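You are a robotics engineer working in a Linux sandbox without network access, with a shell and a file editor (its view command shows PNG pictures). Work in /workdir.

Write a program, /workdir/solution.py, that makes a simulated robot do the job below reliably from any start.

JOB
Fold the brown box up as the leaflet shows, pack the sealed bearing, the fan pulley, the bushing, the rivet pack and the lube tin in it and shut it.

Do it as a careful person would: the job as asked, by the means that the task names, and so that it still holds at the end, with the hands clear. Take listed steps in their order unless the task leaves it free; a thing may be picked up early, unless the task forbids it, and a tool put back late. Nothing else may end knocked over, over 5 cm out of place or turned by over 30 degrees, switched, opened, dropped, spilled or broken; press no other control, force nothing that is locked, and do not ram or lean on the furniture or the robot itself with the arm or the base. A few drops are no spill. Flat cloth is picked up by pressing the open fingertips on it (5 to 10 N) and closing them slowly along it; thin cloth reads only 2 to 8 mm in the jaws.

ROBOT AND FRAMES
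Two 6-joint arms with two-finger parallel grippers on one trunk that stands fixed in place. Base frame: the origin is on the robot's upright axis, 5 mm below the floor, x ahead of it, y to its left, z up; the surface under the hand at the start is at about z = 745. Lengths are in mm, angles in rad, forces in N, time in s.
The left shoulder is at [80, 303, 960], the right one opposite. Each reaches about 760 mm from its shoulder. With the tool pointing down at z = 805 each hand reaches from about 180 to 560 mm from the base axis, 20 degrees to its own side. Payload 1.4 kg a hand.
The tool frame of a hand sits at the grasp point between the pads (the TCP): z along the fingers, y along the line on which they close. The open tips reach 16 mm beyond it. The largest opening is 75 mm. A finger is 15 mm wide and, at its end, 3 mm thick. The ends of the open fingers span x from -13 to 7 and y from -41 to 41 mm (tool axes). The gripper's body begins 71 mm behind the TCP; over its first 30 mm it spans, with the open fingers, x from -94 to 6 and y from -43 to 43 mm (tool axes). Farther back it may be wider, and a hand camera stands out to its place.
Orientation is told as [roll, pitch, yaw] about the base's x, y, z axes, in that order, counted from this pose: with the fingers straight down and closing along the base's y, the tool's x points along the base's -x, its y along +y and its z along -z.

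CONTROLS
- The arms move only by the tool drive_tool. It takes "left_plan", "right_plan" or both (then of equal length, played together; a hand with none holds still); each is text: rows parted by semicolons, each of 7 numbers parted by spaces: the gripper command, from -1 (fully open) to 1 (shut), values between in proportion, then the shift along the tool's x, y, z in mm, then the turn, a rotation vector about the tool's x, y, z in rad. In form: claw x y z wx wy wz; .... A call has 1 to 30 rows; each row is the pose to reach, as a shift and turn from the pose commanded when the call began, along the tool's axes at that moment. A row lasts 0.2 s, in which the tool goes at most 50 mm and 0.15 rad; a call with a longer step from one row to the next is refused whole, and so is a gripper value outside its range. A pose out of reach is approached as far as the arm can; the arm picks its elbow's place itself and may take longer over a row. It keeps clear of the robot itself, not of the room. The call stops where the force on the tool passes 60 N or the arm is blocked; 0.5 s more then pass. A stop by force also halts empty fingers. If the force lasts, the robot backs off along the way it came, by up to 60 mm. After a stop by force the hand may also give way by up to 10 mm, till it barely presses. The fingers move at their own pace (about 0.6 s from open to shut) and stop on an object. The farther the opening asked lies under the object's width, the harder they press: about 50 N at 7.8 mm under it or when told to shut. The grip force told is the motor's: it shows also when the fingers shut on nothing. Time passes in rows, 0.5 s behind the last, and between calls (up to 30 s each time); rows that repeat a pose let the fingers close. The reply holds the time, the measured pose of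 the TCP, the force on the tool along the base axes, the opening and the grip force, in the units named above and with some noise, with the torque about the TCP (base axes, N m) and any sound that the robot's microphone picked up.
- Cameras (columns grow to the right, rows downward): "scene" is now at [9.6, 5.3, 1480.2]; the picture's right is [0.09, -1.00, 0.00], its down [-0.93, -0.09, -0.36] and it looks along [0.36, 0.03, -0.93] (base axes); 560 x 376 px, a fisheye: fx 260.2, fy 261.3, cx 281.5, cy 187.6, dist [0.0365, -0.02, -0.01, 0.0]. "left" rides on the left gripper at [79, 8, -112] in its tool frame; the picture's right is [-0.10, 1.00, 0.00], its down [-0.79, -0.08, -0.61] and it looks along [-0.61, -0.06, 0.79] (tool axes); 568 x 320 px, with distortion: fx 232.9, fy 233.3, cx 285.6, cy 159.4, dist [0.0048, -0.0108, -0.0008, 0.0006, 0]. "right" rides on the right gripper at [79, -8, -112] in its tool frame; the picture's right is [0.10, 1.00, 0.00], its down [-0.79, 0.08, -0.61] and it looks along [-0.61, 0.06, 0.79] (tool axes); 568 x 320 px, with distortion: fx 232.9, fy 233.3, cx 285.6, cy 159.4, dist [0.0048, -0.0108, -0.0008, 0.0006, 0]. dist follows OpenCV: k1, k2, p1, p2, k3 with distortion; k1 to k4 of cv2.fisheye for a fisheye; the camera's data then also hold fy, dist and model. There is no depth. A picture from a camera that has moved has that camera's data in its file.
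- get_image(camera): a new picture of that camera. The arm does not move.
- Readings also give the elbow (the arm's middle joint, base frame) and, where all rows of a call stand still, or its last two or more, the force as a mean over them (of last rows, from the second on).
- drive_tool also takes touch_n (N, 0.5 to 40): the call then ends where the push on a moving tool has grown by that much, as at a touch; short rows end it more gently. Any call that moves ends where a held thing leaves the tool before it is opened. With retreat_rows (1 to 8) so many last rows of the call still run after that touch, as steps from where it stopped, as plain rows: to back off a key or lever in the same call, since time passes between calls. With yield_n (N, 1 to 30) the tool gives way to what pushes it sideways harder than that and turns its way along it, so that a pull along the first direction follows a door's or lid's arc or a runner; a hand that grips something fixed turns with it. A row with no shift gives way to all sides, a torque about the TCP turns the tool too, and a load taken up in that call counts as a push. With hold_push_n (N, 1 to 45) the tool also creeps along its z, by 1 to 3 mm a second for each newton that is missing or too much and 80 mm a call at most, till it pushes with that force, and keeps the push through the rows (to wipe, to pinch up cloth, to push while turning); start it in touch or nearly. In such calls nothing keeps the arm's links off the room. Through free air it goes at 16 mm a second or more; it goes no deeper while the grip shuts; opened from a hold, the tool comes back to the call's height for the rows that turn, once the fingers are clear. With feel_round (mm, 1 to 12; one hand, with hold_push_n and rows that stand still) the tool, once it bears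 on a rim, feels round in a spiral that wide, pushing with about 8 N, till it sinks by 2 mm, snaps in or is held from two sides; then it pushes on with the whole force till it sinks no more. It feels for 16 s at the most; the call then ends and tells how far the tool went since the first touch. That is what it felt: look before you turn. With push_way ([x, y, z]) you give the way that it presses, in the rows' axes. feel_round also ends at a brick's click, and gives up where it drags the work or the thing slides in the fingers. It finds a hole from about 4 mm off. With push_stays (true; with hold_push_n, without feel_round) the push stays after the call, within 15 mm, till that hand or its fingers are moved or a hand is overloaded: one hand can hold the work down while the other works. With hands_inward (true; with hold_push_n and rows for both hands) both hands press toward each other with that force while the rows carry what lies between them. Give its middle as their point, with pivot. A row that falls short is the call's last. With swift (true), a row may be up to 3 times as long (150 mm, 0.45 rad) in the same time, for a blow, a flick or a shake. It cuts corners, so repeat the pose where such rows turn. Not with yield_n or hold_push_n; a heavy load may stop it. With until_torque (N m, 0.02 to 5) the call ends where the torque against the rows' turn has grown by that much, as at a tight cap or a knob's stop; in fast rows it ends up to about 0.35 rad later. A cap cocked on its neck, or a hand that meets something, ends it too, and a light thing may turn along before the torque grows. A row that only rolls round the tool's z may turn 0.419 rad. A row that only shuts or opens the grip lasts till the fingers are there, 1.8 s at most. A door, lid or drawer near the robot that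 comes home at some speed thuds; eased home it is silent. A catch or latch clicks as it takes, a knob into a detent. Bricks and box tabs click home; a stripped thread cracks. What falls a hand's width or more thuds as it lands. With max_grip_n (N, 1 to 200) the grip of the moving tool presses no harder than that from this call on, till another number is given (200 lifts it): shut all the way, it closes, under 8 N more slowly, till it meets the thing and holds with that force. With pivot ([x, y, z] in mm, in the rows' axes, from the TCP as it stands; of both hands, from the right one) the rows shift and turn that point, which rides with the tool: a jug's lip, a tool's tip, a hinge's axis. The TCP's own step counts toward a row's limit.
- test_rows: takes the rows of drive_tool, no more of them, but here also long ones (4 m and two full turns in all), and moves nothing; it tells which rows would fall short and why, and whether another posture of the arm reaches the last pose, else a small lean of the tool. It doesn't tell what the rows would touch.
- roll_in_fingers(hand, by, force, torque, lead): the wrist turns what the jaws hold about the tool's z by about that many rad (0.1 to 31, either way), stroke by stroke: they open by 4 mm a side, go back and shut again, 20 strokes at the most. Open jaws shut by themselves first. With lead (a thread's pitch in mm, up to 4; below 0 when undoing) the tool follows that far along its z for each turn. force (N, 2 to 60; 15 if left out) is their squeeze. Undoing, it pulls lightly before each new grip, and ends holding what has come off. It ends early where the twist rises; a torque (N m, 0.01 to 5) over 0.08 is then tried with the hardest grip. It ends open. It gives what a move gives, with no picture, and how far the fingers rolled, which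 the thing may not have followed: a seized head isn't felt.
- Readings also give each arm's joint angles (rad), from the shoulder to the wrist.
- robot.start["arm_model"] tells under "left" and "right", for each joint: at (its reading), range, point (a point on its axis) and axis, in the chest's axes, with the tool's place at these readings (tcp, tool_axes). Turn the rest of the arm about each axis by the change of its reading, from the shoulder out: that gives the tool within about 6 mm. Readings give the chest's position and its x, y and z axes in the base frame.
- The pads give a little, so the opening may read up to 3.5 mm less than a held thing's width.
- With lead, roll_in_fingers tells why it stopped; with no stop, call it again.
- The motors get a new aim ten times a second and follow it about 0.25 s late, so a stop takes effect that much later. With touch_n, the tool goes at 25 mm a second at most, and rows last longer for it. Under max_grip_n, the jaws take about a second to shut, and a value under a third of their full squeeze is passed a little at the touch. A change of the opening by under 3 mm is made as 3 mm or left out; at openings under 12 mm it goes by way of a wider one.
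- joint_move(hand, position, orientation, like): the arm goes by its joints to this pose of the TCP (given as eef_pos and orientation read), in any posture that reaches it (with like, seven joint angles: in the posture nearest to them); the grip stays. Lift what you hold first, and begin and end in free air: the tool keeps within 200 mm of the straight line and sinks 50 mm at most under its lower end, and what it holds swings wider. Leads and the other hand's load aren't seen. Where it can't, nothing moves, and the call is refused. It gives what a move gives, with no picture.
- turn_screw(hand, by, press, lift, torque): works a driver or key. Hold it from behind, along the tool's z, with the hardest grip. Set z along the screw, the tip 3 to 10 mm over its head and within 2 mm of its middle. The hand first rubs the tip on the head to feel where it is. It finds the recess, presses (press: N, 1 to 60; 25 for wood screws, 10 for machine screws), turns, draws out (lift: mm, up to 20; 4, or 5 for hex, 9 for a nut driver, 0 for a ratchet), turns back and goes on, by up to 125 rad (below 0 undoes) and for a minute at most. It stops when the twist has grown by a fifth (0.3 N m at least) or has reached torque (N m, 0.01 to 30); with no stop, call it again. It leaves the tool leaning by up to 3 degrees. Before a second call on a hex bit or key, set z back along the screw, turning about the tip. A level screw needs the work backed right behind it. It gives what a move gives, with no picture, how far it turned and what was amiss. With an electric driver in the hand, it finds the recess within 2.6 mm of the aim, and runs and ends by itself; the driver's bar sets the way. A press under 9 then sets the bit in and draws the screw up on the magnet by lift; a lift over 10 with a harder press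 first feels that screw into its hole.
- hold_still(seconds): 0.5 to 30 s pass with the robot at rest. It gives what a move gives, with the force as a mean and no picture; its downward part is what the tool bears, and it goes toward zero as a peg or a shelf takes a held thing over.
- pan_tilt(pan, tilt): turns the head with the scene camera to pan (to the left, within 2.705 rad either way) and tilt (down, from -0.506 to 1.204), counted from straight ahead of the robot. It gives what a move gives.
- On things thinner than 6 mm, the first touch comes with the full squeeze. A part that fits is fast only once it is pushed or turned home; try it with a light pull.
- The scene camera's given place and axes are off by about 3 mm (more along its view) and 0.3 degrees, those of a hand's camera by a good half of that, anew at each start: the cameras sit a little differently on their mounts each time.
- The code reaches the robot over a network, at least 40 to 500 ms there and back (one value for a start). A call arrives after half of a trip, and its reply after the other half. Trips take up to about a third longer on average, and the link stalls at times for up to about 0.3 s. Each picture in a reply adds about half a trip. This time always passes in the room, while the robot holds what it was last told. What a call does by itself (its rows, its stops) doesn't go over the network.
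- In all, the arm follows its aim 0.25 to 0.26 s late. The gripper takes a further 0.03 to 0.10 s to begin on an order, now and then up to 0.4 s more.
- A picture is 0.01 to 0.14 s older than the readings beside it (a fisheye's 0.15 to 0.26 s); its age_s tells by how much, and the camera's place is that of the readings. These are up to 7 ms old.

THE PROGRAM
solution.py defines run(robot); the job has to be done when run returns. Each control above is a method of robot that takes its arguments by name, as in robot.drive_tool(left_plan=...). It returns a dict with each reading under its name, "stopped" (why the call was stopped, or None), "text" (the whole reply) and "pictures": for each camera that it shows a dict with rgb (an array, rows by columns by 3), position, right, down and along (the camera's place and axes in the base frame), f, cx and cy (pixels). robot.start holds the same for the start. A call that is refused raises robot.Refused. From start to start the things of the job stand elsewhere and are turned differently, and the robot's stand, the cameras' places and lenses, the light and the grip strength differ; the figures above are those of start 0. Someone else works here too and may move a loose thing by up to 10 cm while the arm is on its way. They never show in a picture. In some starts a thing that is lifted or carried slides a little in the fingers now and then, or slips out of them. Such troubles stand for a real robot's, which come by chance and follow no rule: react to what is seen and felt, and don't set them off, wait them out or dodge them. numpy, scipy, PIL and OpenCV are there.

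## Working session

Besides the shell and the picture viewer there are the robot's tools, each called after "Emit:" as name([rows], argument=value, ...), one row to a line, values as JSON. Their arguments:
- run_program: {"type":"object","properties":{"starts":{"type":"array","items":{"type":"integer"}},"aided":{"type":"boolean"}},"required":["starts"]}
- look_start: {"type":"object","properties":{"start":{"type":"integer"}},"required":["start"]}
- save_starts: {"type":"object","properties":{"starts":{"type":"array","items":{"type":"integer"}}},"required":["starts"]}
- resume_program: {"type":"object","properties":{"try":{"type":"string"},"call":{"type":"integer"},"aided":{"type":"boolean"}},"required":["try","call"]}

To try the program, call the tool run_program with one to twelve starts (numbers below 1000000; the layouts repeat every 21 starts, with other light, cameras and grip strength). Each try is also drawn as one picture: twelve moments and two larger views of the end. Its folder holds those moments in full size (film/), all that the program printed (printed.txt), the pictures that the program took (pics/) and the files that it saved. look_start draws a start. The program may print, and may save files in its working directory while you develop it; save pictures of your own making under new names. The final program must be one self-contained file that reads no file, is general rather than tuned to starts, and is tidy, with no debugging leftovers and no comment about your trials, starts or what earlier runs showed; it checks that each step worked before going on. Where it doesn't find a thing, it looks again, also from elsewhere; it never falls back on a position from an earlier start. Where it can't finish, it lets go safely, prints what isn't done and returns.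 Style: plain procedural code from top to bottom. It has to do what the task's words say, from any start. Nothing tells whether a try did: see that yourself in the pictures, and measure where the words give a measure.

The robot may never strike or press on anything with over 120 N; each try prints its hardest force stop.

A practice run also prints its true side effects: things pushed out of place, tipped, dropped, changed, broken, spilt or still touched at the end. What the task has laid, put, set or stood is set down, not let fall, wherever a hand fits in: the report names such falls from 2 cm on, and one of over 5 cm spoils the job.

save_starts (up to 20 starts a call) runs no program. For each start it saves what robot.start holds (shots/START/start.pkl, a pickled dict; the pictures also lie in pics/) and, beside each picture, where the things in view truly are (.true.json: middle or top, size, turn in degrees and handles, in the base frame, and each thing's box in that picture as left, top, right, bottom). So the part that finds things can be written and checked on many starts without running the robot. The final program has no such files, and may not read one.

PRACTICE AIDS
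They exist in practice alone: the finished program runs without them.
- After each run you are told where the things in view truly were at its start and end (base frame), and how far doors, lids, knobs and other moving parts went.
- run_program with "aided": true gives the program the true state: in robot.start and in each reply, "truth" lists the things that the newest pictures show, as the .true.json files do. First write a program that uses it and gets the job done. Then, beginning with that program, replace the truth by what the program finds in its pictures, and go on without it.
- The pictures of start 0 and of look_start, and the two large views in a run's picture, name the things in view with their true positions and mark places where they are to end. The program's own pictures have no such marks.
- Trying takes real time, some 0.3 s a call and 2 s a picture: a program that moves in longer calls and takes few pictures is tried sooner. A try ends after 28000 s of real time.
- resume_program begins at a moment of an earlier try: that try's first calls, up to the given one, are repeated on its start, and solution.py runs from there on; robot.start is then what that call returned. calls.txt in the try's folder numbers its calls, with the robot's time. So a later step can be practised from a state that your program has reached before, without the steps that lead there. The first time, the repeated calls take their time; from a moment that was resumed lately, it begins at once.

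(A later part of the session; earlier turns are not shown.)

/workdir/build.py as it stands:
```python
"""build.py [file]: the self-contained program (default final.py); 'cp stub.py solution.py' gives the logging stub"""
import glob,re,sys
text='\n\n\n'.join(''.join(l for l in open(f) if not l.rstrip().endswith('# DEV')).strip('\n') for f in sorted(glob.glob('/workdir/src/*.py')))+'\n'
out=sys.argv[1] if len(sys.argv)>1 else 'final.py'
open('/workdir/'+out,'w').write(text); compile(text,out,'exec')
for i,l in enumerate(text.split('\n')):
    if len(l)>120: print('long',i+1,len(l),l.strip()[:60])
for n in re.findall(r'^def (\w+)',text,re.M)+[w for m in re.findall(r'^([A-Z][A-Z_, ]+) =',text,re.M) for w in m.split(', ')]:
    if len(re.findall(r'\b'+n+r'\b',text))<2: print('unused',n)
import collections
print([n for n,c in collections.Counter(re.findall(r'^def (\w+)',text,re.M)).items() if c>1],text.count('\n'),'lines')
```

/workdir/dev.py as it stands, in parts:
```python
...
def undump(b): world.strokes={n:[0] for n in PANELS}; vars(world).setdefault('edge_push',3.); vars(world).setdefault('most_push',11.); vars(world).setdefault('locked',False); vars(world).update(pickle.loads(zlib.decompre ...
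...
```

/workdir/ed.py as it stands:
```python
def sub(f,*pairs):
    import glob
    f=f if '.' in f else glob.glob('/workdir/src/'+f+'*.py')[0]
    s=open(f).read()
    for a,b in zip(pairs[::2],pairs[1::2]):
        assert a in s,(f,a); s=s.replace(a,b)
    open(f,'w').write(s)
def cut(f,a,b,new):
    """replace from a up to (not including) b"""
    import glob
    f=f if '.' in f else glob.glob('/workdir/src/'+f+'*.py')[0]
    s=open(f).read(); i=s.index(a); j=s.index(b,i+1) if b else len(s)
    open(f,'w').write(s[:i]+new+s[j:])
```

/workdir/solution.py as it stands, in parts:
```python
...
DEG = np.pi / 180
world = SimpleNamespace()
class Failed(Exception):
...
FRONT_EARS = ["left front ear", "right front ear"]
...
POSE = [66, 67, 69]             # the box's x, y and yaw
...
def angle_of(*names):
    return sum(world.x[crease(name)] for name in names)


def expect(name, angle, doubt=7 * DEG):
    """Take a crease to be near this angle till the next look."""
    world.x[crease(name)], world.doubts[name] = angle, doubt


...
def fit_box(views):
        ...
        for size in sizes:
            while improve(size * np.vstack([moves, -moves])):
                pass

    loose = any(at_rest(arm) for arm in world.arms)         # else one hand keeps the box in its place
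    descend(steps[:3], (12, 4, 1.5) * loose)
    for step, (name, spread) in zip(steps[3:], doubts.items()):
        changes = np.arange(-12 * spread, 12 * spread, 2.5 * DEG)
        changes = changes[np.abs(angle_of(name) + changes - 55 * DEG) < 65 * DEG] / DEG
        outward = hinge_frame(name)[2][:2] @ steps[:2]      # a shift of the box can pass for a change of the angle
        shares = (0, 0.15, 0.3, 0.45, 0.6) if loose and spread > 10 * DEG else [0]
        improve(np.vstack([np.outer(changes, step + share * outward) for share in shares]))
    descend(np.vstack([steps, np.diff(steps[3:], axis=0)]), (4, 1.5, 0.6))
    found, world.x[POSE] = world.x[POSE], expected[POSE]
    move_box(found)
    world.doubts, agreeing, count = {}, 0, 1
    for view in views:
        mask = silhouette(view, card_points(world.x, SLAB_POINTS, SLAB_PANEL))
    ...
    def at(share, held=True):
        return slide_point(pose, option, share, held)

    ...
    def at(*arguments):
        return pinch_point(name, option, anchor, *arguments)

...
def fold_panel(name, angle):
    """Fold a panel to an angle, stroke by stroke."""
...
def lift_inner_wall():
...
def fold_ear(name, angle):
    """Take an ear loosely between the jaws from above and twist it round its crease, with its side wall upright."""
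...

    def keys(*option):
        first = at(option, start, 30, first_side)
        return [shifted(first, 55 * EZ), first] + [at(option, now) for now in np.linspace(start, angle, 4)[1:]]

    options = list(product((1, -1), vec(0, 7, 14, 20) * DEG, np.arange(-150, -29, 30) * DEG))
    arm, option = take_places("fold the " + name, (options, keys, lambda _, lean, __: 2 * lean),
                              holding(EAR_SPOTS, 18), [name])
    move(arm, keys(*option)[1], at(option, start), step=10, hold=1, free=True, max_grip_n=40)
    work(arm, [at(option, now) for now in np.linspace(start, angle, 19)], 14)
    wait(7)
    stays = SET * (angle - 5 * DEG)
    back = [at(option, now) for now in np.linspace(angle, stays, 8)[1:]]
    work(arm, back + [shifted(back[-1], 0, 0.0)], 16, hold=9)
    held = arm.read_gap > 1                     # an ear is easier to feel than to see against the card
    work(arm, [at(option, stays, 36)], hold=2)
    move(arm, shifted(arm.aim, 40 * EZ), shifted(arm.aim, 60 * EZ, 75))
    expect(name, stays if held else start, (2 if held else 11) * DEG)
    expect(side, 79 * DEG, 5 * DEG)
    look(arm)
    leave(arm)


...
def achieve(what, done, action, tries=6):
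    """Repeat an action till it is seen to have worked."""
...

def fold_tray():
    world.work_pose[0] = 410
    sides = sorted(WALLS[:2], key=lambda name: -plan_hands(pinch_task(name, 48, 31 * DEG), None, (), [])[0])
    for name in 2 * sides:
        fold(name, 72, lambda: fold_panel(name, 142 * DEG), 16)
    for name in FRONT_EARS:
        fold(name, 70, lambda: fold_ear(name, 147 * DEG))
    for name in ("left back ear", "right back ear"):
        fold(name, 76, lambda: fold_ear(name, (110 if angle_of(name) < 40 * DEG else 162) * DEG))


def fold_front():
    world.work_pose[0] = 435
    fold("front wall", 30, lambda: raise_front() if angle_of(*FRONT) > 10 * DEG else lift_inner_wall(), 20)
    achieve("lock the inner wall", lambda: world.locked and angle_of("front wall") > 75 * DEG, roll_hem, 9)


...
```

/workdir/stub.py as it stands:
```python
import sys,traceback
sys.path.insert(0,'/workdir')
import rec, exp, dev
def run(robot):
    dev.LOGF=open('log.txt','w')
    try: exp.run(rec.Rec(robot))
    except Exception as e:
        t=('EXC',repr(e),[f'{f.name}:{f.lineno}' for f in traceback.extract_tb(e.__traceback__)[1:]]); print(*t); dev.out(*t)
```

View /workdir/v/a.png

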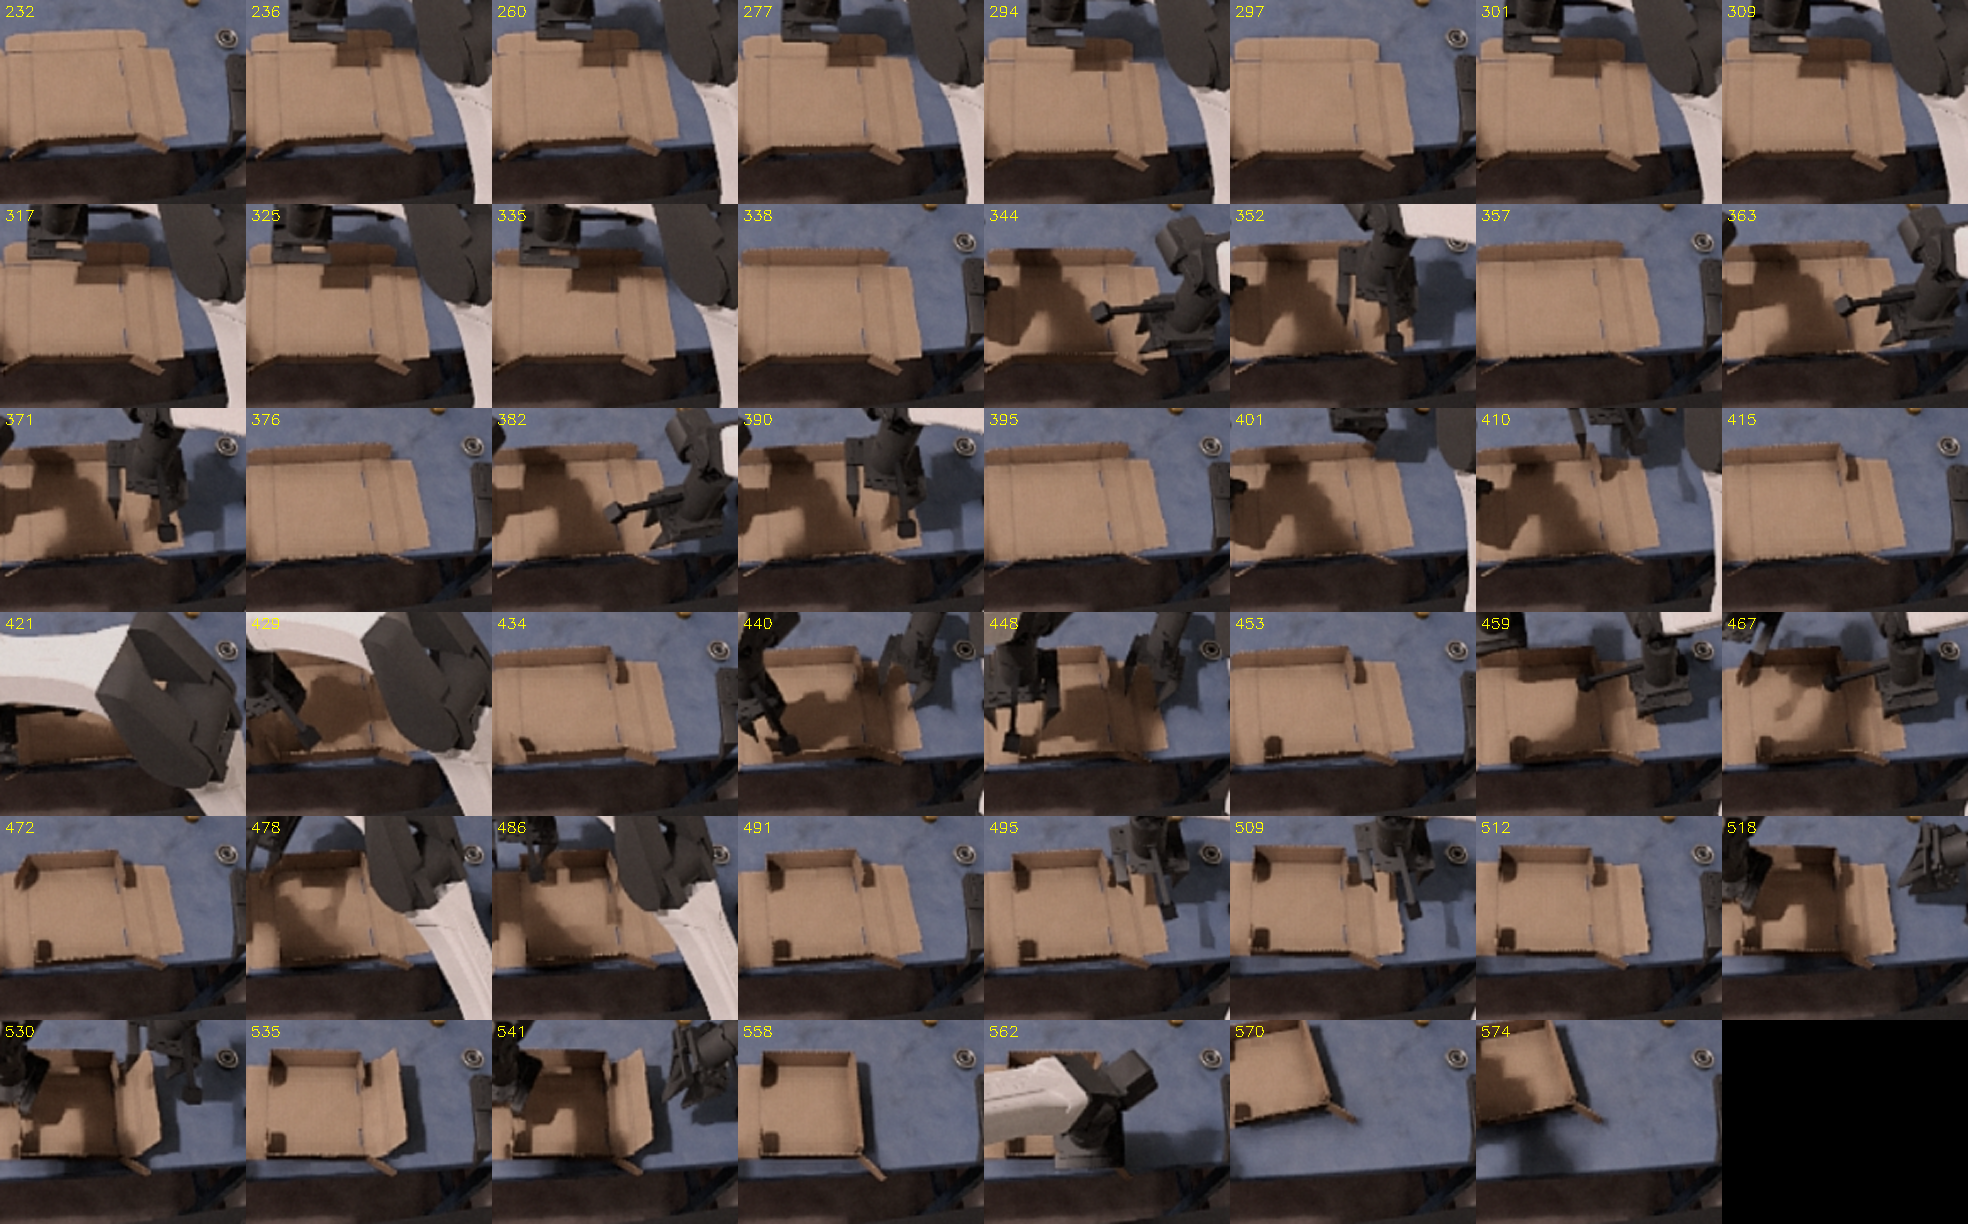

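```bash
cd /workdir && ./py - <<'EOF'
from ed import *
sub('j_fold','first = at(option, start, 30, first_side)','first = at(option, start, 46, first_side)',
'at(option, start), step=10, hold=1, free=True, max_grip_n=40)','at(option, start), step=10, hold=5, free=True, max_grip_n=40)',
'''    expect(name, stays if held else start, (2 if held else 11) * DEG)
''','''    world.strokes[name].append(angle * held)
    if held:
        expect(name, stays, 2 * DEG)
    else:                                       # folding its side wall may have bent it outward
        expect(name, max(start - 12 * DEG, -30 * DEG), 11 * DEG)
''')
sub('g_look','''        changes = changes[np.abs(angle_of(name) + changes - 55 * DEG) < 65 * DEG] / DEG
''','''        angles = (angle_of(name) + changes) / DEG
        changes = changes[(angles > (-40 if name in EARS else -10)) & (angles < 120)] / DEG
''')
sub('c_box','''LID = [''','''EARS = FRONT_EARS + ["left back ear", "right back ear"]
LID = [''')
cut('k_run','    for name in FRONT_EARS:','\n\ndef fold_front','''    for name in EARS:
        achieve("fold the " + name, lambda: ear_is_in(name), lambda: fold_ear(name, ear_stroke(name)), 8)
''')
sub('k_run','def fold_tray():','''def ear_is_in(name):
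    """Whether an ear was felt to go all the way round, and is seen to have stayed there."""
    return world.strokes[name][-1] > 140 * DEG and angle_of(name) > (70 if name in FRONT_EARS else 76) * DEG


def ear_stroke(name):
    """How far to twist an ear; a back ear has to go farther, which takes two strokes."""
    return (147 if name in FRONT_EARS else 110 if angle_of(name) < 40 * DEG else 162) * DEG


def fold_tray():''')
EOF
grep -n "\bEARS\b" src/*.py | cut -c1-100; python build.py solution.py; cp solution.py /tmp/solution_130.py; cp -r src /tmp/src_130
cat > t48.py <<'EOF'
import dev,sys,time
from dev import *
from multiprocessing import Pool
class Stop(Exception): pass
def one(a):
    run,n,code=a; undump(open(f'runs/{run}/ck_{n}.pkl','rb').read()); t=time.time(); o=[]
    def stop(*a,**k): raise Stop
    def park(part,arm,pick,put,path): part.centre[:2]=put[:2]
    dev.travel=stop; dev.slide_box=move_box; dev.transfer=park; dev.log=lambda *a:o.append(' '.join(map(str,a)))
    try: eval(code)
    except Stop: pass
    except Failed as e: o.append(str(e))
    return run,n,(world.x[POSE]*[1,1,1/DEG]).round(),o,'%.0fs'%(time.time()-t)
for r in Pool(2).map(one,[('127_start262',131,'fold_panel("left side",2.4)'),('126_start241',543,'lift_inner_wall()'),('125_start222',47,'fold_panel("left side",2.4)'),('127_start262',498,'fold_panel("left wing",2.8)'),('127_start259',270,'fold_tray()'),('127_start253',282,'fold_ear("left back ear",1.9)'),('127_start253',128,'fold_panel("left side",2.4)')],1): print(*r)
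EOF
timeout 100 ./py t48.py
```

```text
src/c_box.py:49:EARS = FRONT_EARS + ["left back ear", "right back ear"]
src/g_look.py:147:        changes = changes[(angles > (-40 if name in EARS else -10)) & (angles < 12
src/k_run.py:66:    for name in EARS:
[] 2893 lines
multiprocessing.pool.RemoteTraceback: 
"""
Traceback (most recent call last):
  File "/workdir/t48.py", line 10, in one
    try: eval(code)
         ~~~~^^^^^^
  File "<string>", line 1, in <module>
  File "/workdir/src/k_run.py", line 67, in fold_tray
    achieve("fold the " + name, lambda: ear_is_in(name), lambda: fold_ear(name, ear_stroke(name)), 8)
    ~~~~~~~^^^^^^^^^^^^^^^^^^^^^^^^^^^^^^^^^^^^^^^^^^^^^^^^^^^^^^^^^^^^^^^^^^^^^^^^^^^^^^^^^^^^^^^^^^
  File "/workdir/src/k_run.py", line 36, in achieve
    checkpoint(what)  # DEV
    ~~~~~~~~~~^^^^^^
  File "/workdir/dev.py", line 35, in checkpoint
    out('##',world.robot.n,what,'t%d'%world.robot.t)
             ^^^^^^^^^^^
AttributeError: 'types.SimpleNamespace' object has no attribute 'robot'
"""

The above exception was the direct cause of the following exception:

Traceback (most recent call last):
  File "/workdir/t48.py", line 14, in <module>
    for r in Pool(2).map(one,[('127_start262',131,'fold_panel("left side",2.4)'),('126_start241',543,'lift_inner_wall()'),('125_start222',47,'fold_panel("left side",2.4)'),('127_start262',498,'fold_panel("left wing",2.8)'),('127_start259',270,'fold_tray()'),('127_start253',282,'fold_ear("left back ear",1.9)'),('127_start253',128,'fold_panel("left side",2.4)')],1): print(*r)
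             ~~~~~~~~~~~^^^^^^^^^^^^^^^^^^^^^^^^^^^^^^^^^^^^^^^^^^^^^^^^^^^^^^^^^^^^^^^^^^^^^^^^^^^^^^^^^^^^^^^^^^^^^^^^^^^^^^^^^^^^^^^^^^^^^^^^^^^^^^^^^^^^^^^^^^^^^^^^^^^^^^^^^^^^^^^^^^^^^^^^^^^^^^^^^^^^^^^^^^^^^^^^^^^^^^^^^^^^^^^^^^^^^^^^^^^^^^^^^^^^^^^^^^^^^^^^^^^^^^^^^^^^^^^^^^^^^^^^^^^^^^^^^^^^^^^^^^^^^^^^^^^^^^^^^^^^^^^^^^^^^^^^^^^^^^^^^^^^^^^^^^^^^^^^^^^^^
AttributeError: 'types.SimpleNamespace' object has no attribute 'robot'
```

```bash
cd /workdir && sed -i 's/dev.travel=stop;/dev.travel=stop; world.robot=SimpleNamespace(n=0,t=0,Refused=KeyError);/' t48.py && timeout 100 ./py t48.py 2>&1 | cut -c1-400
```

```text
## 0 fold the left front ear t0
127_start262 131 [ 460. -400.   -3.] ['slide [ 460. -320.  -13.]', 'slide [ 460. -400.   -3.]', 'plan fold the left side r [0.0, 1.0, 0.0] [] 0.63'] 6s
126_start241 543 [ 410. -360.  -23.] ['slide [ 410. -360.  -23.]', 'plan fold the wall top r [0.0, -1.0, 0.2] [] 0.91'] 2s
125_start222 47 [ 485. -120.   -3.] ['slide [ 485. -120.   -3.]', 'park fan pulley r [ 445.4 -299.4  744.2    0.     0.3] [ 375.  -450.   744.2    0.     0.3]', 'park bushing r [ 347.  -218.5  744.2    0.3    0.3] [ 450.  -525.   744.2    0.     0.3]', 'plan fold the left side r [0.0, 1.0, 0.3] [] 0.83'] 4s
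127_start262 498 [ 410. -400.  -33.] ['slide [ 410. -400.  -33.]', 'plan fold the left wing r [-25.0, 1.0, 0.3] [] 0.7'] 3s
127_start259 270 [ 395. -115.   -4.] ['plan fold the left front ear r [-1.0, 0.0, -2.6] [-50.0, 200.0, 0.0, 0.3] 1.0'] 1s
127_start253 282 [413. 114. 183.] ['plan fold the left back ear r [1.0, 0.3, -1.0] [50.0, -155.0, 0.0, 0.3] 0.12'] 2s
127_start253 128 [385.  80. 193.] ['slide [385.  80. 193.]', 'park lube tin l [315.3 207.5 734.2   0.    0.3] [375.  425.  734.2   1.6   0.3]', 'plan fold the left side l [0.0, 1.0, 0.2] [] 0.8'] 4s
```

```bash
cd /workdir && ./py -c "
from ed import *
sub('i_work','max(far_now, 700)','max(far_now, 720)')"; python build.py solution.py; cp solution.py /tmp/solution_130.py; cp src/* /tmp/src_130/ 2>/dev/null
```

```text
[] 2893 lines
```

Emit:
run_program(starts=[285,286,287,288,289,290,291,292,293,294,295,296])

```text
start 285: the program ran to its end; ended at 2172 s after 1061 calls; force stops 1, the hardest at 64 N; side effects: none; picture: runs/130_start285/film.png
truly, at the start (base frame, mm): brown box middle [493.0, -16.0, 743.0], turned -3.0 degrees; sealed bearing middle [505.0, -449.0, 749.0], turned 55.0 degrees; brown box inside top [494.0, -14.0, 744.0], turned -3.0 degrees; fan pulley middle [439.0, -295.0, 751.0], turned -106.0 degrees; bushing middle [341.0, -214.0, 750.0], turned -82.0 degrees; rivet pack middle [702.0, 296.0, 752.0], turned -25.0 degrees; lube tin middle [451.0, 383.0, 751.0], turned 164.0 degrees; brown box left front ear middle [362.0, -126.0, 743.0], turned to -0.0 degrees (shut 90.0, open 0.0); brown box lid flap middle [512.0, 316.0, 743.0], turned to 0.0 degrees (shut 90.0, open 0.0); brown box left side middle [368.0, -9.0, 743.0], turned to 0.0 degrees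 (shut 90.0, open 0.0); brown box inner wall middle [484.0, -186.0, 743.0], turned to 0.0 degrees (shut 90.0, open 0.0); brown box wall top middle [485.0, -159.0, 743.0], turned to -0.0 degrees (shut 90.0, open 0.0); brown box front wall middle [487.0, -131.0, 743.0], turned to -0.0 degrees (shut 90.0, open 0.0); brown box left lid wing middle [391.0, 220.0, 743.0], turned to 0.0 degrees (shut 90.0, open 0.0); brown box lid middle [506.0, 210.0, 743.0], turned to 0.0 degrees (shut 90.0, open 0.0); brown box left back ear middle [375.0, 106.0, 743.0], turned to 0.0 degrees (shut 90.0, open 0.0)
truly, at the end (base frame, mm): brown box wall top middle [387.0, -184.0, 791.0], turned to 79.8 degrees (shut 90.0, open 0.0); brown box front wall middle [385.0, -187.0, 767.0], turned to 89.5 degrees (shut 90.0, open 0.0); brown box inner wall middle [388.0, -180.0, 768.0], turned to 99.2 degrees (shut 90.0, open 0.0); brown box left side middle [325.0, -64.0, 767.0], turned to 89.5 degrees (shut 90.0, open 0.0); brown box left lid wing middle [333.0, -63.0, 769.0], turned to 96.6 degrees (shut 90.0, open 0.0); brown box lid middle [422.0, -95.0, 787.0], turned to 94.5 degrees (shut 90.0, open 0.0); brown box right side middle [513.0, -139.0, 767.0], turned to 90.7 degrees (shut 90.0, open 0.0); brown box left back ear middle [383.0, 8.0, 767.0], turned to 89.4 degrees (shut 90.0, open 0.0); brown box back wall middle [454.0, -16.0, 767.0], turned to 87.7 degrees (shut 90.0, open 0.0)
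truly, parts that move: brown box left front ear turns from 90 (shut) to 0 (open) degrees: -0 at the start, -7.4 to 138.7 on the way, 89.6 at the end; brown box lid flap turns from 90 (shut) to 0 (open) degrees: 0 at the start, 0 to 102.9 on the way, 85.3 at the end; brown box left side turns from 90 (shut) to 0 (open) degrees: 0 at the start, 0 to 137.3 on the way, 89.5 at the end; brown box inner wall turns from 90 (shut) to 0 (open) degrees: 0 at the start, 0 to 123.6 on the way, 99.2 at the end; brown box wall top turns from 90 (shut) to 0 (open) degrees: -0 at the start, -0 to 81.7 on the way, 79.8 at the end; brown box front wall turns from 90 (shut) to 0 (open) degrees: -0 at the start, -6.7 to 94.1 on the way, 89.5 at the end; brown box left lid wing turns from 90 (shut) to 0 (open) degrees: 0 at the start, 0 to 162.5 on the way, 96.6 at the end; brown box lid turns from 90 (shut) to 0 (open) degrees: 0 at the start, -0.7 to 94.5 on the way, 94.5 at the end
fold the left side: a move was cut short: stopped in row 4 (right hand): the force on the tool passed its limit at 64 N (the readings are from after the stop); the commanded pose is now the measured one

start 286: the program ran to its end; ended at 1991 s after 904 calls; force stops 0; side effects: none; picture: runs/130_start286/film.png
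truly, at the start (base frame, mm): brown box middle [424.0, 81.0, 747.0], turned 13.0 degrees; sealed bearing middle [429.0, -274.0, 754.0], turned 116.0 degrees; brown box inside top [424.0, 82.0, 749.0], turned 13.0 degrees; fan pulley middle [691.0, -50.0, 756.0], turned -35.0 degrees; bushing middle [345.0, -177.0, 755.0], turned 152.0 degrees; rivet pack middle [336.0, 585.0, 757.0], turned 56.0 degrees; lube tin middle [485.0, 499.0, 756.0], turned 153.0 degrees; brown box left front ear middle [328.0, -61.0, 747.0], turned to -0.0 degrees (shut 90.0, open 0.0); brown box left back ear middle [276.0, 165.0, 747.0], turned to 0.0 degrees (shut 90.0, open 0.0); brown box left side middle [302.0, 53.0, 747.0], turned to 0.0 degrees (shut 90.0, open 0.0); brown box left lid wing middle [261.0, 279.0, 747.0], turned to 0.0 degrees (shut 90.0, open 0.0); brown box back wall middle [399.0, 194.0, 747.0], turned to -0.0 degrees (shut 90.0, open 0.0); brown box lid middle [374.0, 301.0, 747.0], turned to 0.0 degrees (shut 90.0, open 0.0); brown box front wall middle [450.0, -32.0, 747.0], turned to -0.0 degrees (shut 90.0, open 0.0); brown box wall top middle [456.0, -59.0, 747.0], turned to -0.0 degrees (shut 90.0, open 0.0); brown box inner wall middle [462.0, -85.0, 747.0], turned to 0.0 degrees (shut 90.0, open 0.0)
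truly, at the end (base frame, mm): brown box inside top [422.0, -100.0, 749.0], turned -22.0 degrees; brown box wall top middle [387.0, -184.0, 796.0], turned to 77.6 degrees (shut 90.0, open 0.0); brown box front wall middle [386.0, -187.0, 771.0], turned to 89.6 degrees (shut 90.0, open 0.0); brown box inner wall middle [389.0, -180.0, 773.0], turned to 101.4 degrees (shut 90.0, open 0.0); brown box left side middle [327.0, -63.0, 771.0], turned to 89.5 degrees (shut 90.0, open 0.0); brown box left lid wing middle [333.0, -63.0, 773.0], turned to 92.2 degrees (shut 90.0, open 0.0); brown box lid middle [423.0, -97.0, 792.0], turned to 92.9 degrees (shut 90.0, open 0.0); brown box left back ear middle [385.0, 8.0, 771.0], turned to 89.5 degrees (shut 90.0, open 0.0); brown box right side middle [515.0, -140.0, 771.0], turned to 90.8 degrees (shut 90.0, open 0.0); brown box back wall middle [456.0, -17.0, 771.0], turned to 89.3 degrees (shut 90.0, open 0.0)
truly, parts that move: brown box left front ear turns from 90 (shut) to 0 (open) degrees: -0 at the start, -2.5 to 137 on the way, 89.6 at the end; brown box left back ear turns from 90 (shut) to 0 (open) degrees: 0 at the start, -2.5 to 150.7 on the way, 89.5 at the end; brown box left side turns from 90 (shut) to 0 (open) degrees: 0 at the start, 0 to 135.7 on the way, 89.5 at the end; brown box left lid wing turns from 90 (shut) to 0 (open) degrees: 0 at the start, 0 to 155.1 on the way, 92.2 at the end; brown box back wall turns from 90 (shut) to 0 (open) degrees: -0 at the start, -4.2 to 90.6 on the way, 89.3 at the end; brown box lid turns from 90 (shut) to 0 (open) degrees: 0 at the start, -0.7 to 92.9 on the way, 92.9 at the end; brown box front wall turns from 90 (shut) to 0 (open) degrees: -0 at the start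, -0.1 to 90.6 on the way, 89.6 at the end; brown box wall top turns from 90 (shut) to 0 (open) degrees: -0 at the start, -0.9 to 80 on the way, 77.6 at the end

start 287: the program ran to its end; ended at 2005 s after 850 calls; force stops 2, the hardest at 62 N; side effects: none; picture: runs/130_start287/film.png
truly, at the start (base frame, mm): brown box middle [414.0, -57.0, 746.0], turned -10.0 degrees; sealed bearing middle [583.0, -299.0, 753.0], turned 73.0 degrees; brown box inside top [414.0, -56.0, 748.0], turned -10.0 degrees; fan pulley middle [381.0, -401.0, 757.0], turned 43.0 degrees; bushing middle [356.0, -303.0, 753.0], turned 131.0 degrees; rivet pack middle [449.0, 434.0, 756.0], turned -156.0 degrees; lube tin middle [623.0, 288.0, 756.0], turned 139.0 degrees; brown box wall top middle [388.0, -198.0, 746.0], turned to -0.0 degrees (shut 90.0, open 0.0); brown box front wall middle [393.0, -171.0, 746.0], turned to -0.0 degrees (shut 90.0, open 0.0); brown box inner wall middle [384.0, -225.0, 746.0], turned to 0.0 degrees (shut 90.0, open 0.0); brown box left front ear middle [269.0, -151.0, 746.0], turned to -0.0 degrees (shut 90.0, open 0.0); brown box left back ear middle [311.0, 78.0, 746.0], turned to 0.0 degrees (shut 90.0, open 0.0); brown box left lid wing middle [341.0, 189.0, 746.0], turned to 0.0 degrees (shut 90.0, open 0.0); brown box left side middle [290.0, -35.0, 746.0], turned to 0.0 degrees (shut 90.0, open 0.0); brown box right front ear middle [516.0, -195.0, 746.0], turned to -0.0 degrees (shut 90.0, open 0.0); brown box back wall middle [434.0, 57.0, 746.0], turned to -0.0 degrees (shut 90.0, open 0.0)
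truly, at the end (base frame, mm): brown box middle [419.0, -111.0, 746.0], turned 6.0 degrees; sealed bearing middle [583.0, -299.0, 753.0], turned 73.0 degrees; brown box inside top [419.0, -109.0, 748.0], turned 6.0 degrees; fan pulley middle [381.0, -401.0, 757.0], turned 43.0 degrees; bushing middle [395.0, -526.0, 753.0], turned 129.0 degrees; rivet pack middle [449.0, 434.0, 756.0], turned -156.0 degrees; lube tin middle [623.0, 288.0, 756.0], turned 139.0 degrees; brown box left front ear middle [346.0, -209.0, 779.0], turned to 87.5 degrees (shut 90.0, open 0.0); brown box lid flap middle [385.0, 219.0, 746.0], turned to 0.1 degrees (shut 90.0, open 0.0); brown box left lid wing middle [280.0, 105.0, 746.0], turned to 0.3 degrees (shut 90.0, open 0.0); brown box left side middle [310.0, -122.0, 769.0], turned to 70.3 degrees (shut 90.0, open 0.0); brown box wall top middle [433.0, -250.0, 762.0], turned to 52.3 degrees (shut 90.0, open 0.0); brown box inner wall middle [431.0, -227.0, 764.0], turned to 115.3 degrees (shut 90.0, open 0.0); brown box front wall middle [431.0, -225.0, 753.0], turned to 15.0 degrees (shut 90.0, open 0.0); brown box lid middle [396.0, 114.0, 746.0], turned to 0.0 degrees (shut 90.0, open 0.0); brown box left back ear middle [326.0, -31.0, 778.0], turned to 87.9 degrees (shut 90.0, open 0.0)
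truly, parts that move: brown box wall top turns from 90 (shut) to 0 (open) degrees: -0 at the start, -0.2 to 79.8 on the way, 52.3 at the end; brown box front wall turns from 90 (shut) to 0 (open) degrees: -0 at the start, -5.1 to 95.6 on the way, 15 at the end; brown box inner wall turns from 90 (shut) to 0 (open) degrees: 0 at the start, -0.4 to 154.2 on the way, 115.3 at the end; brown box left front ear turns from 90 (shut) to 0 (open) degrees: -0 at the start, -7.3 to 142.9 on the way, 87.5 at the end; brown box left back ear turns from 90 (shut) to 0 (open) degrees: 0 at the start, -7.3 to 152.3 on the way, 87.9 at the end; brown box left lid wing turns from 90 (shut) to 0 (open) degrees: 0 at the start, 0 to 0.3 on the way, 0.3 at the end; brown box left side turns from 90 (shut) to 0 (open) degrees: 0 at the start, 0 to 138 on the way, 70.3 at the end; brown box right front ear turns from 90 (shut) to 0 (open) degrees: -0 at the start, -4.7 to 144.9 on the way, 85.6 at the end
lock the inner wall: a move was cut short: stopped in row 2 (right hand): the force on the tool passed its limit at 62 N (the readings are from after the stop); the commanded pose is now the measured one
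lock the inner wall: a move was cut short: stopped in row 2 (left hand): the force on the tool passed its limit at 60 N (the readings are from after the stop); the commanded pose is now the measured one
Stopped, could not lock the inner wall. Not done: folding the front wall, folding the back wall and lid, packing the parts, shutting the box.

start 288: the program ran to its end; ended at 2093 s after 946 calls; force stops 0; side effects: none; picture: runs/130_start288/film.png
truly, at the start (base frame, mm): brown box middle [367.0, -94.0, 750.0], turned 7.0 degrees; sealed bearing middle [460.0, -346.0, 756.0], turned -154.0 degrees; brown box inside top [366.0, -92.0, 751.0], turned 7.0 degrees; fan pulley middle [272.0, -416.0, 760.0], turned -136.0 degrees; bushing middle [373.0, -340.0, 757.0], turned -68.0 degrees; rivet pack middle [647.0, 275.0, 759.0], turned 47.0 degrees; lube tin middle [457.0, 294.0, 758.0], turned 128.0 degrees; brown box front wall middle [380.0, -209.0, 750.0], turned to -0.0 degrees (shut 90.0, open 0.0); brown box wall top middle [383.0, -236.0, 750.0], turned to -0.0 degrees (shut 90.0, open 0.0); brown box inner wall middle [386.0, -263.0, 750.0], turned to 0.0 degrees (shut 90.0, open 0.0); brown box left front ear middle [256.0, -225.0, 750.0], turned to -0.0 degrees (shut 90.0, open 0.0); brown box left side middle [242.0, -109.0, 750.0], turned to 0.0 degrees (shut 90.0, open 0.0); brown box right front ear middle [505.0, -196.0, 750.0], turned to -0.0 degrees (shut 90.0, open 0.0); brown box lid flap middle [327.0, 236.0, 750.0], turned to 0.0 degrees (shut 90.0, open 0.0); brown box right side middle [491.0, -79.0, 750.0], turned to 0.0 degrees (shut 90.0, open 0.0); brown box back wall middle [353.0, 21.0, 750.0], turned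 to -0.0 degrees (shut 90.0, open 0.0)
truly, at the end (base frame, mm): brown box inside top [392.0, -126.0, 751.0], turned -19.0 degrees; brown box wall top middle [363.0, -211.0, 798.0], turned to 79.5 degrees (shut 90.0, open 0.0); brown box front wall middle [362.0, -214.0, 774.0], turned to 89.5 degrees (shut 90.0, open 0.0); brown box inner wall middle [365.0, -208.0, 775.0], turned to 99.5 degrees (shut 90.0, open 0.0); brown box left side middle [295.0, -95.0, 774.0], turned to 89.5 degrees (shut 90.0, open 0.0); brown box left lid wing middle [303.0, -93.0, 776.0], turned to 95.5 degrees (shut 90.0, open 0.0); brown box lid middle [394.0, -121.0, 794.0], turned to 94.0 degrees (shut 90.0, open 0.0); brown box right side middle [488.0, -160.0, 774.0], turned to 90.1 degrees (shut 90.0, open 0.0); brown box left back ear middle [349.0, -20.0, 774.0], turned to 89.5 degrees (shut 90.0, open 0.0); brown box back wall middle [421.0, -40.0, 774.0], turned to 88.2 degrees (shut 90.0, open 0.0)
truly, parts that move: brown box front wall turns from 90 (shut) to 0 (open) degrees: -0 at the start, -3 to 90.8 on the way, 89.5 at the end; brown box wall top turns from 90 (shut) to 0 (open) degrees: -0 at the start, -0.3 to 80.9 on the way, 79.5 at the end; brown box inner wall turns from 90 (shut) to 0 (open) degrees: 0 at the start, -0.4 to 122.6 on the way, 99.5 at the end; brown box left front ear turns from 90 (shut) to 0 (open) degrees: -0 at the start, -0 to 141.1 on the way, 89.6 at the end; brown box left side turns from 90 (shut) to 0 (open) degrees: 0 at the start, 0 to 139.1 on the way, 89.5 at the end; brown box right front ear turns from 90 (shut) to 0 (open) degrees: -0 at the start, -6.9 to 140.1 on the way, 89.6 at the end; brown box lid flap turns from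 90 (shut) to 0 (open) degrees: 0 at the start, 0 to 115.4 on the way, 85.9 at the end; brown box right side turns from 90 (shut) to 0 (open) degrees: 0 at the start, 0 to 137.8 on the way, 90.1 at the end

start 289: the program ran to its end; ended at 2448 s after 987 calls; force stops 0; side effects: none; picture: runs/130_start289/film.png
truly, at the start (base frame, mm): brown box middle [512.0, 13.0, 734.0], turned 27.0 degrees; sealed bearing middle [700.0, -257.0, 741.0], turned -170.0 degrees; brown box inside top [512.0, 15.0, 736.0], turned 27.0 degrees; fan pulley middle [507.0, -357.0, 745.0], turned -145.0 degrees; bushing middle [426.0, -291.0, 741.0], turned -45.0 degrees; rivet pack middle [436.0, 385.0, 744.0], turned -50.0 degrees; lube tin middle [309.0, 417.0, 742.0], turned 56.0 degrees; brown box left lid wing middle [305.0, 165.0, 734.0], turned to 0.0 degrees (shut 90.0, open 0.0); brown box lid middle [410.0, 215.0, 734.0], turned to 0.0 degrees (shut 90.0, open 0.0); brown box left front ear middle [454.0, -148.0, 734.0], turned to -0.0 degrees (shut 90.0, open 0.0); brown box left side middle [400.0, -44.0, 734.0], turned to 0.0 degrees (shut 90.0, open 0.0); brown box lid flap middle [361.0, 309.0, 734.0], turned to 0.0 degrees (shut 90.0, open 0.0); brown box left back ear middle [348.0, 59.0, 734.0], turned to 0.0 degrees (shut 90.0, open 0.0); brown box back wall middle [460.0, 116.0, 734.0], turned to -0.0 degrees (shut 90.0, open 0.0); brown box right lid wing middle [511.0, 270.0, 734.0], turned to 0.0 degrees (shut 90.0, open 0.0); brown box front wall middle [565.0, -90.0, 734.0], turned to -0.0 degrees (shut 90.0, open 0.0)
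truly, at the end (base frame, mm): brown box wall top middle [413.0, -201.0, 783.0], turned to 78.9 degrees (shut 90.0, open 0.0); brown box front wall middle [411.0, -204.0, 758.0], turned to 89.5 degrees (shut 90.0, open 0.0); brown box inner wall middle [414.0, -197.0, 760.0], turned to 100.1 degrees (shut 90.0, open 0.0); brown box left side middle [351.0, -82.0, 758.0], turned to 90.7 degrees (shut 90.0, open 0.0); brown box left lid wing middle [357.0, -80.0, 760.0], turned to 92.7 degrees (shut 90.0, open 0.0); brown box lid middle [447.0, -113.0, 779.0], turned to 93.0 degrees (shut 90.0, open 0.0); brown box right side middle [540.0, -156.0, 758.0], turned to 89.5 degrees (shut 90.0, open 0.0)
truly, parts that move: brown box left lid wing turns from 90 (shut) to 0 (open) degrees: 0 at the start, 0 to 156.1 on the way, 92.7 at the end; brown box lid turns from 90 (shut) to 0 (open) degrees: 0 at the start, -0.6 to 93 on the way, 93 at the end; brown box left front ear turns from 90 (shut) to 0 (open) degrees: -0 at the start, -16.8 to 139 on the way, 89.6 at the end; brown box left side turns from 90 (shut) to 0 (open) degrees: 0 at the start, 0 to 142.1 on the way, 90.7 at the end; brown box lid flap turns from 90 (shut) to 0 (open) degrees: 0 at the start, 0 to 116 on the way, 87.1 at the end; brown box left back ear turns from 90 (shut) to 0 (open) degrees: 0 at the start, -16.8 to 154.9 on the way, 90.7 at the end; brown box back wall turns from 90 (shut) to 0 (open) degrees: -0 at the start, -1.9 to 90.6 on the way, 89.2 at the end; brown box right lid wing turns from 90 (shut) to 0 (open) degrees: 0 at the start, -0.2 to 167.9 on the way, 99.9 at the end

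start 290: the program ran to its end; ended at 2086 s after 1040 calls; force stops 0; side effects: none; picture: runs/130_start290/film.png
truly, at the start (base frame, mm): brown box middle [438.0, -299.0, 742.0], turned 16.0 degrees; sealed bearing middle [358.0, -518.0, 748.0], turned 143.0 degrees; brown box inside top [438.0, -297.0, 743.0], turned 16.0 degrees; fan pulley middle [462.0, -628.0, 751.0], turned -119.0 degrees; bushing middle [344.0, -665.0, 748.0], turned 103.0 degrees; rivet pack middle [411.0, 143.0, 751.0], turned -78.0 degrees; lube tin middle [651.0, 29.0, 751.0], turned -42.0 degrees; brown box lid flap middle [345.0, 20.0, 742.0], turned to 0.0 degrees (shut 90.0, open 0.0); brown box left lid wing middle [263.0, -111.0, 742.0], turned to 0.0 degrees (shut 90.0, open 0.0); brown box lid middle [375.0, -82.0, 742.0], turned to -0.0 degrees (shut 90.0, open 0.0); brown box left side middle [318.0, -334.0, 742.0], turned to 0.0 degrees (shut 90.0, open 0.0); brown box left back ear middle [286.0, -224.0, 742.0], turned to 0.0 degrees (shut 90.0, open 0.0); brown box left front ear middle [351.0, -447.0, 742.0], turned to -0.0 degrees (shut 90.0, open 0.0); brown box right lid wing middle [485.0, -46.0, 742.0], turned to 0.0 degrees (shut 90.0, open 0.0); brown box back wall middle [406.0, -188.0, 742.0], turned to -0.0 degrees (shut 90.0, open 0.0); brown box front wall middle [471.0, -410.0, 742.0], turned to -0.0 degrees (shut 90.0, open 0.0)
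truly, at the end (base frame, mm): brown box middle [391.0, -209.0, 742.0], turned -18.0 degrees; brown box wall top middle [364.0, -293.0, 790.0], turned to 82.2 degrees (shut 90.0, open 0.0); brown box front wall middle [363.0, -296.0, 766.0], turned to 89.5 degrees (shut 90.0, open 0.0); brown box inner wall middle [365.0, -290.0, 767.0], turned to 96.9 degrees (shut 90.0, open 0.0); brown box left side middle [295.0, -178.0, 766.0], turned to 90.5 degrees (shut 90.0, open 0.0); brown box lid flap middle [367.0, -285.0, 764.0], turned to 85.2 degrees (shut 90.0, open 0.0); brown box left lid wing middle [303.0, -176.0, 768.0], turned to 99.4 degrees (shut 90.0, open 0.0); brown box lid middle [393.0, -202.0, 787.0], turned to 94.6 degrees (shut 90.0, open 0.0); brown box left back ear middle [347.0, -102.0, 766.0], turned to 89.6 degrees (shut 90.0, open 0.0); brown box back wall middle [419.0, -121.0, 766.0], turned to 87.6 degrees (shut 90.0, open 0.0); brown box right side middle [488.0, -240.0, 766.0], turned to 89.5 degrees (shut 90.0, open 0.0)
truly, parts that move: brown box lid flap turns from 90 (shut) to 0 (open) degrees: 0 at the start, 0 to 103.1 on the way, 85.2 at the end; brown box left lid wing turns from 90 (shut) to 0 (open) degrees: 0 at the start, 0 to 166.9 on the way, 99.4 at the end; brown box lid turns from 90 (shut) to 0 (open) degrees: -0 at the start, -0.7 to 94.6 on the way, 94.6 at the end; brown box left side turns from 90 (shut) to 0 (open) degrees: 0 at the start, 0 to 139 on the way, 90.5 at the end; brown box left back ear turns from 90 (shut) to 0 (open) degrees: 0 at the start, -9.3 to 153.6 on the way, 89.6 at the end; brown box left front ear turns from 90 (shut) to 0 (open) degrees: -0 at the start, -9.4 to 136.2 on the way, 89.6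 at the end; brown box right lid wing turns from 90 (shut) to 0 (open) degrees: 0 at the start, 0 to 167.8 on the way, 99.8 at the end; brown box back wall turns from 90 (shut) to 0 (open) degrees: -0 at the start, -2 to 90.5 on the way, 87.6 at the end
fold the left side: the sealed bearing has moved

start 291: the program ran to its end; ended at 2097 s after 966 calls; force stops 1, the hardest at 60 N; side effects: none; picture: runs/130_start291/film.png
truly, at the start (base frame, mm): brown box middle [380.0, -100.0, 742.0], turned 5.0 degrees; sealed bearing middle [631.0, -260.0, 748.0], turned 115.0 degrees; brown box inside top [380.0, -98.0, 743.0], turned 5.0 degrees; fan pulley middle [410.0, -363.0, 751.0], turned 34.0 degrees; bushing middle [295.0, -346.0, 749.0], turned -121.0 degrees; rivet pack middle [462.0, 314.0, 750.0], turned -128.0 degrees; lube tin middle [443.0, 445.0, 750.0], turned -180.0 degrees; brown box front wall middle [390.0, -216.0, 742.0], turned to -0.0 degrees (shut 90.0, open 0.0); brown box wall top middle [393.0, -243.0, 742.0], turned to -0.0 degrees (shut 90.0, open 0.0); brown box left front ear middle [265.0, -228.0, 742.0], turned to -0.0 degrees (shut 90.0, open 0.0); brown box inner wall middle [395.0, -270.0, 742.0], turned to 0.0 degrees (shut 90.0, open 0.0); brown box left side middle [255.0, -111.0, 742.0], turned to 0.0 degrees (shut 90.0, open 0.0); brown box right front ear middle [515.0, -207.0, 742.0], turned to -0.0 degrees (shut 90.0, open 0.0); brown box right side middle [506.0, -90.0, 742.0], turned to 0.0 degrees (shut 90.0, open 0.0); brown box back wall middle [371.0, 15.0, 742.0], turned to -0.0 degrees (shut 90.0, open 0.0); brown box left back ear middle [246.0, 4.0, 742.0], turned to 0.0 degrees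 (shut 90.0, open 0.0)
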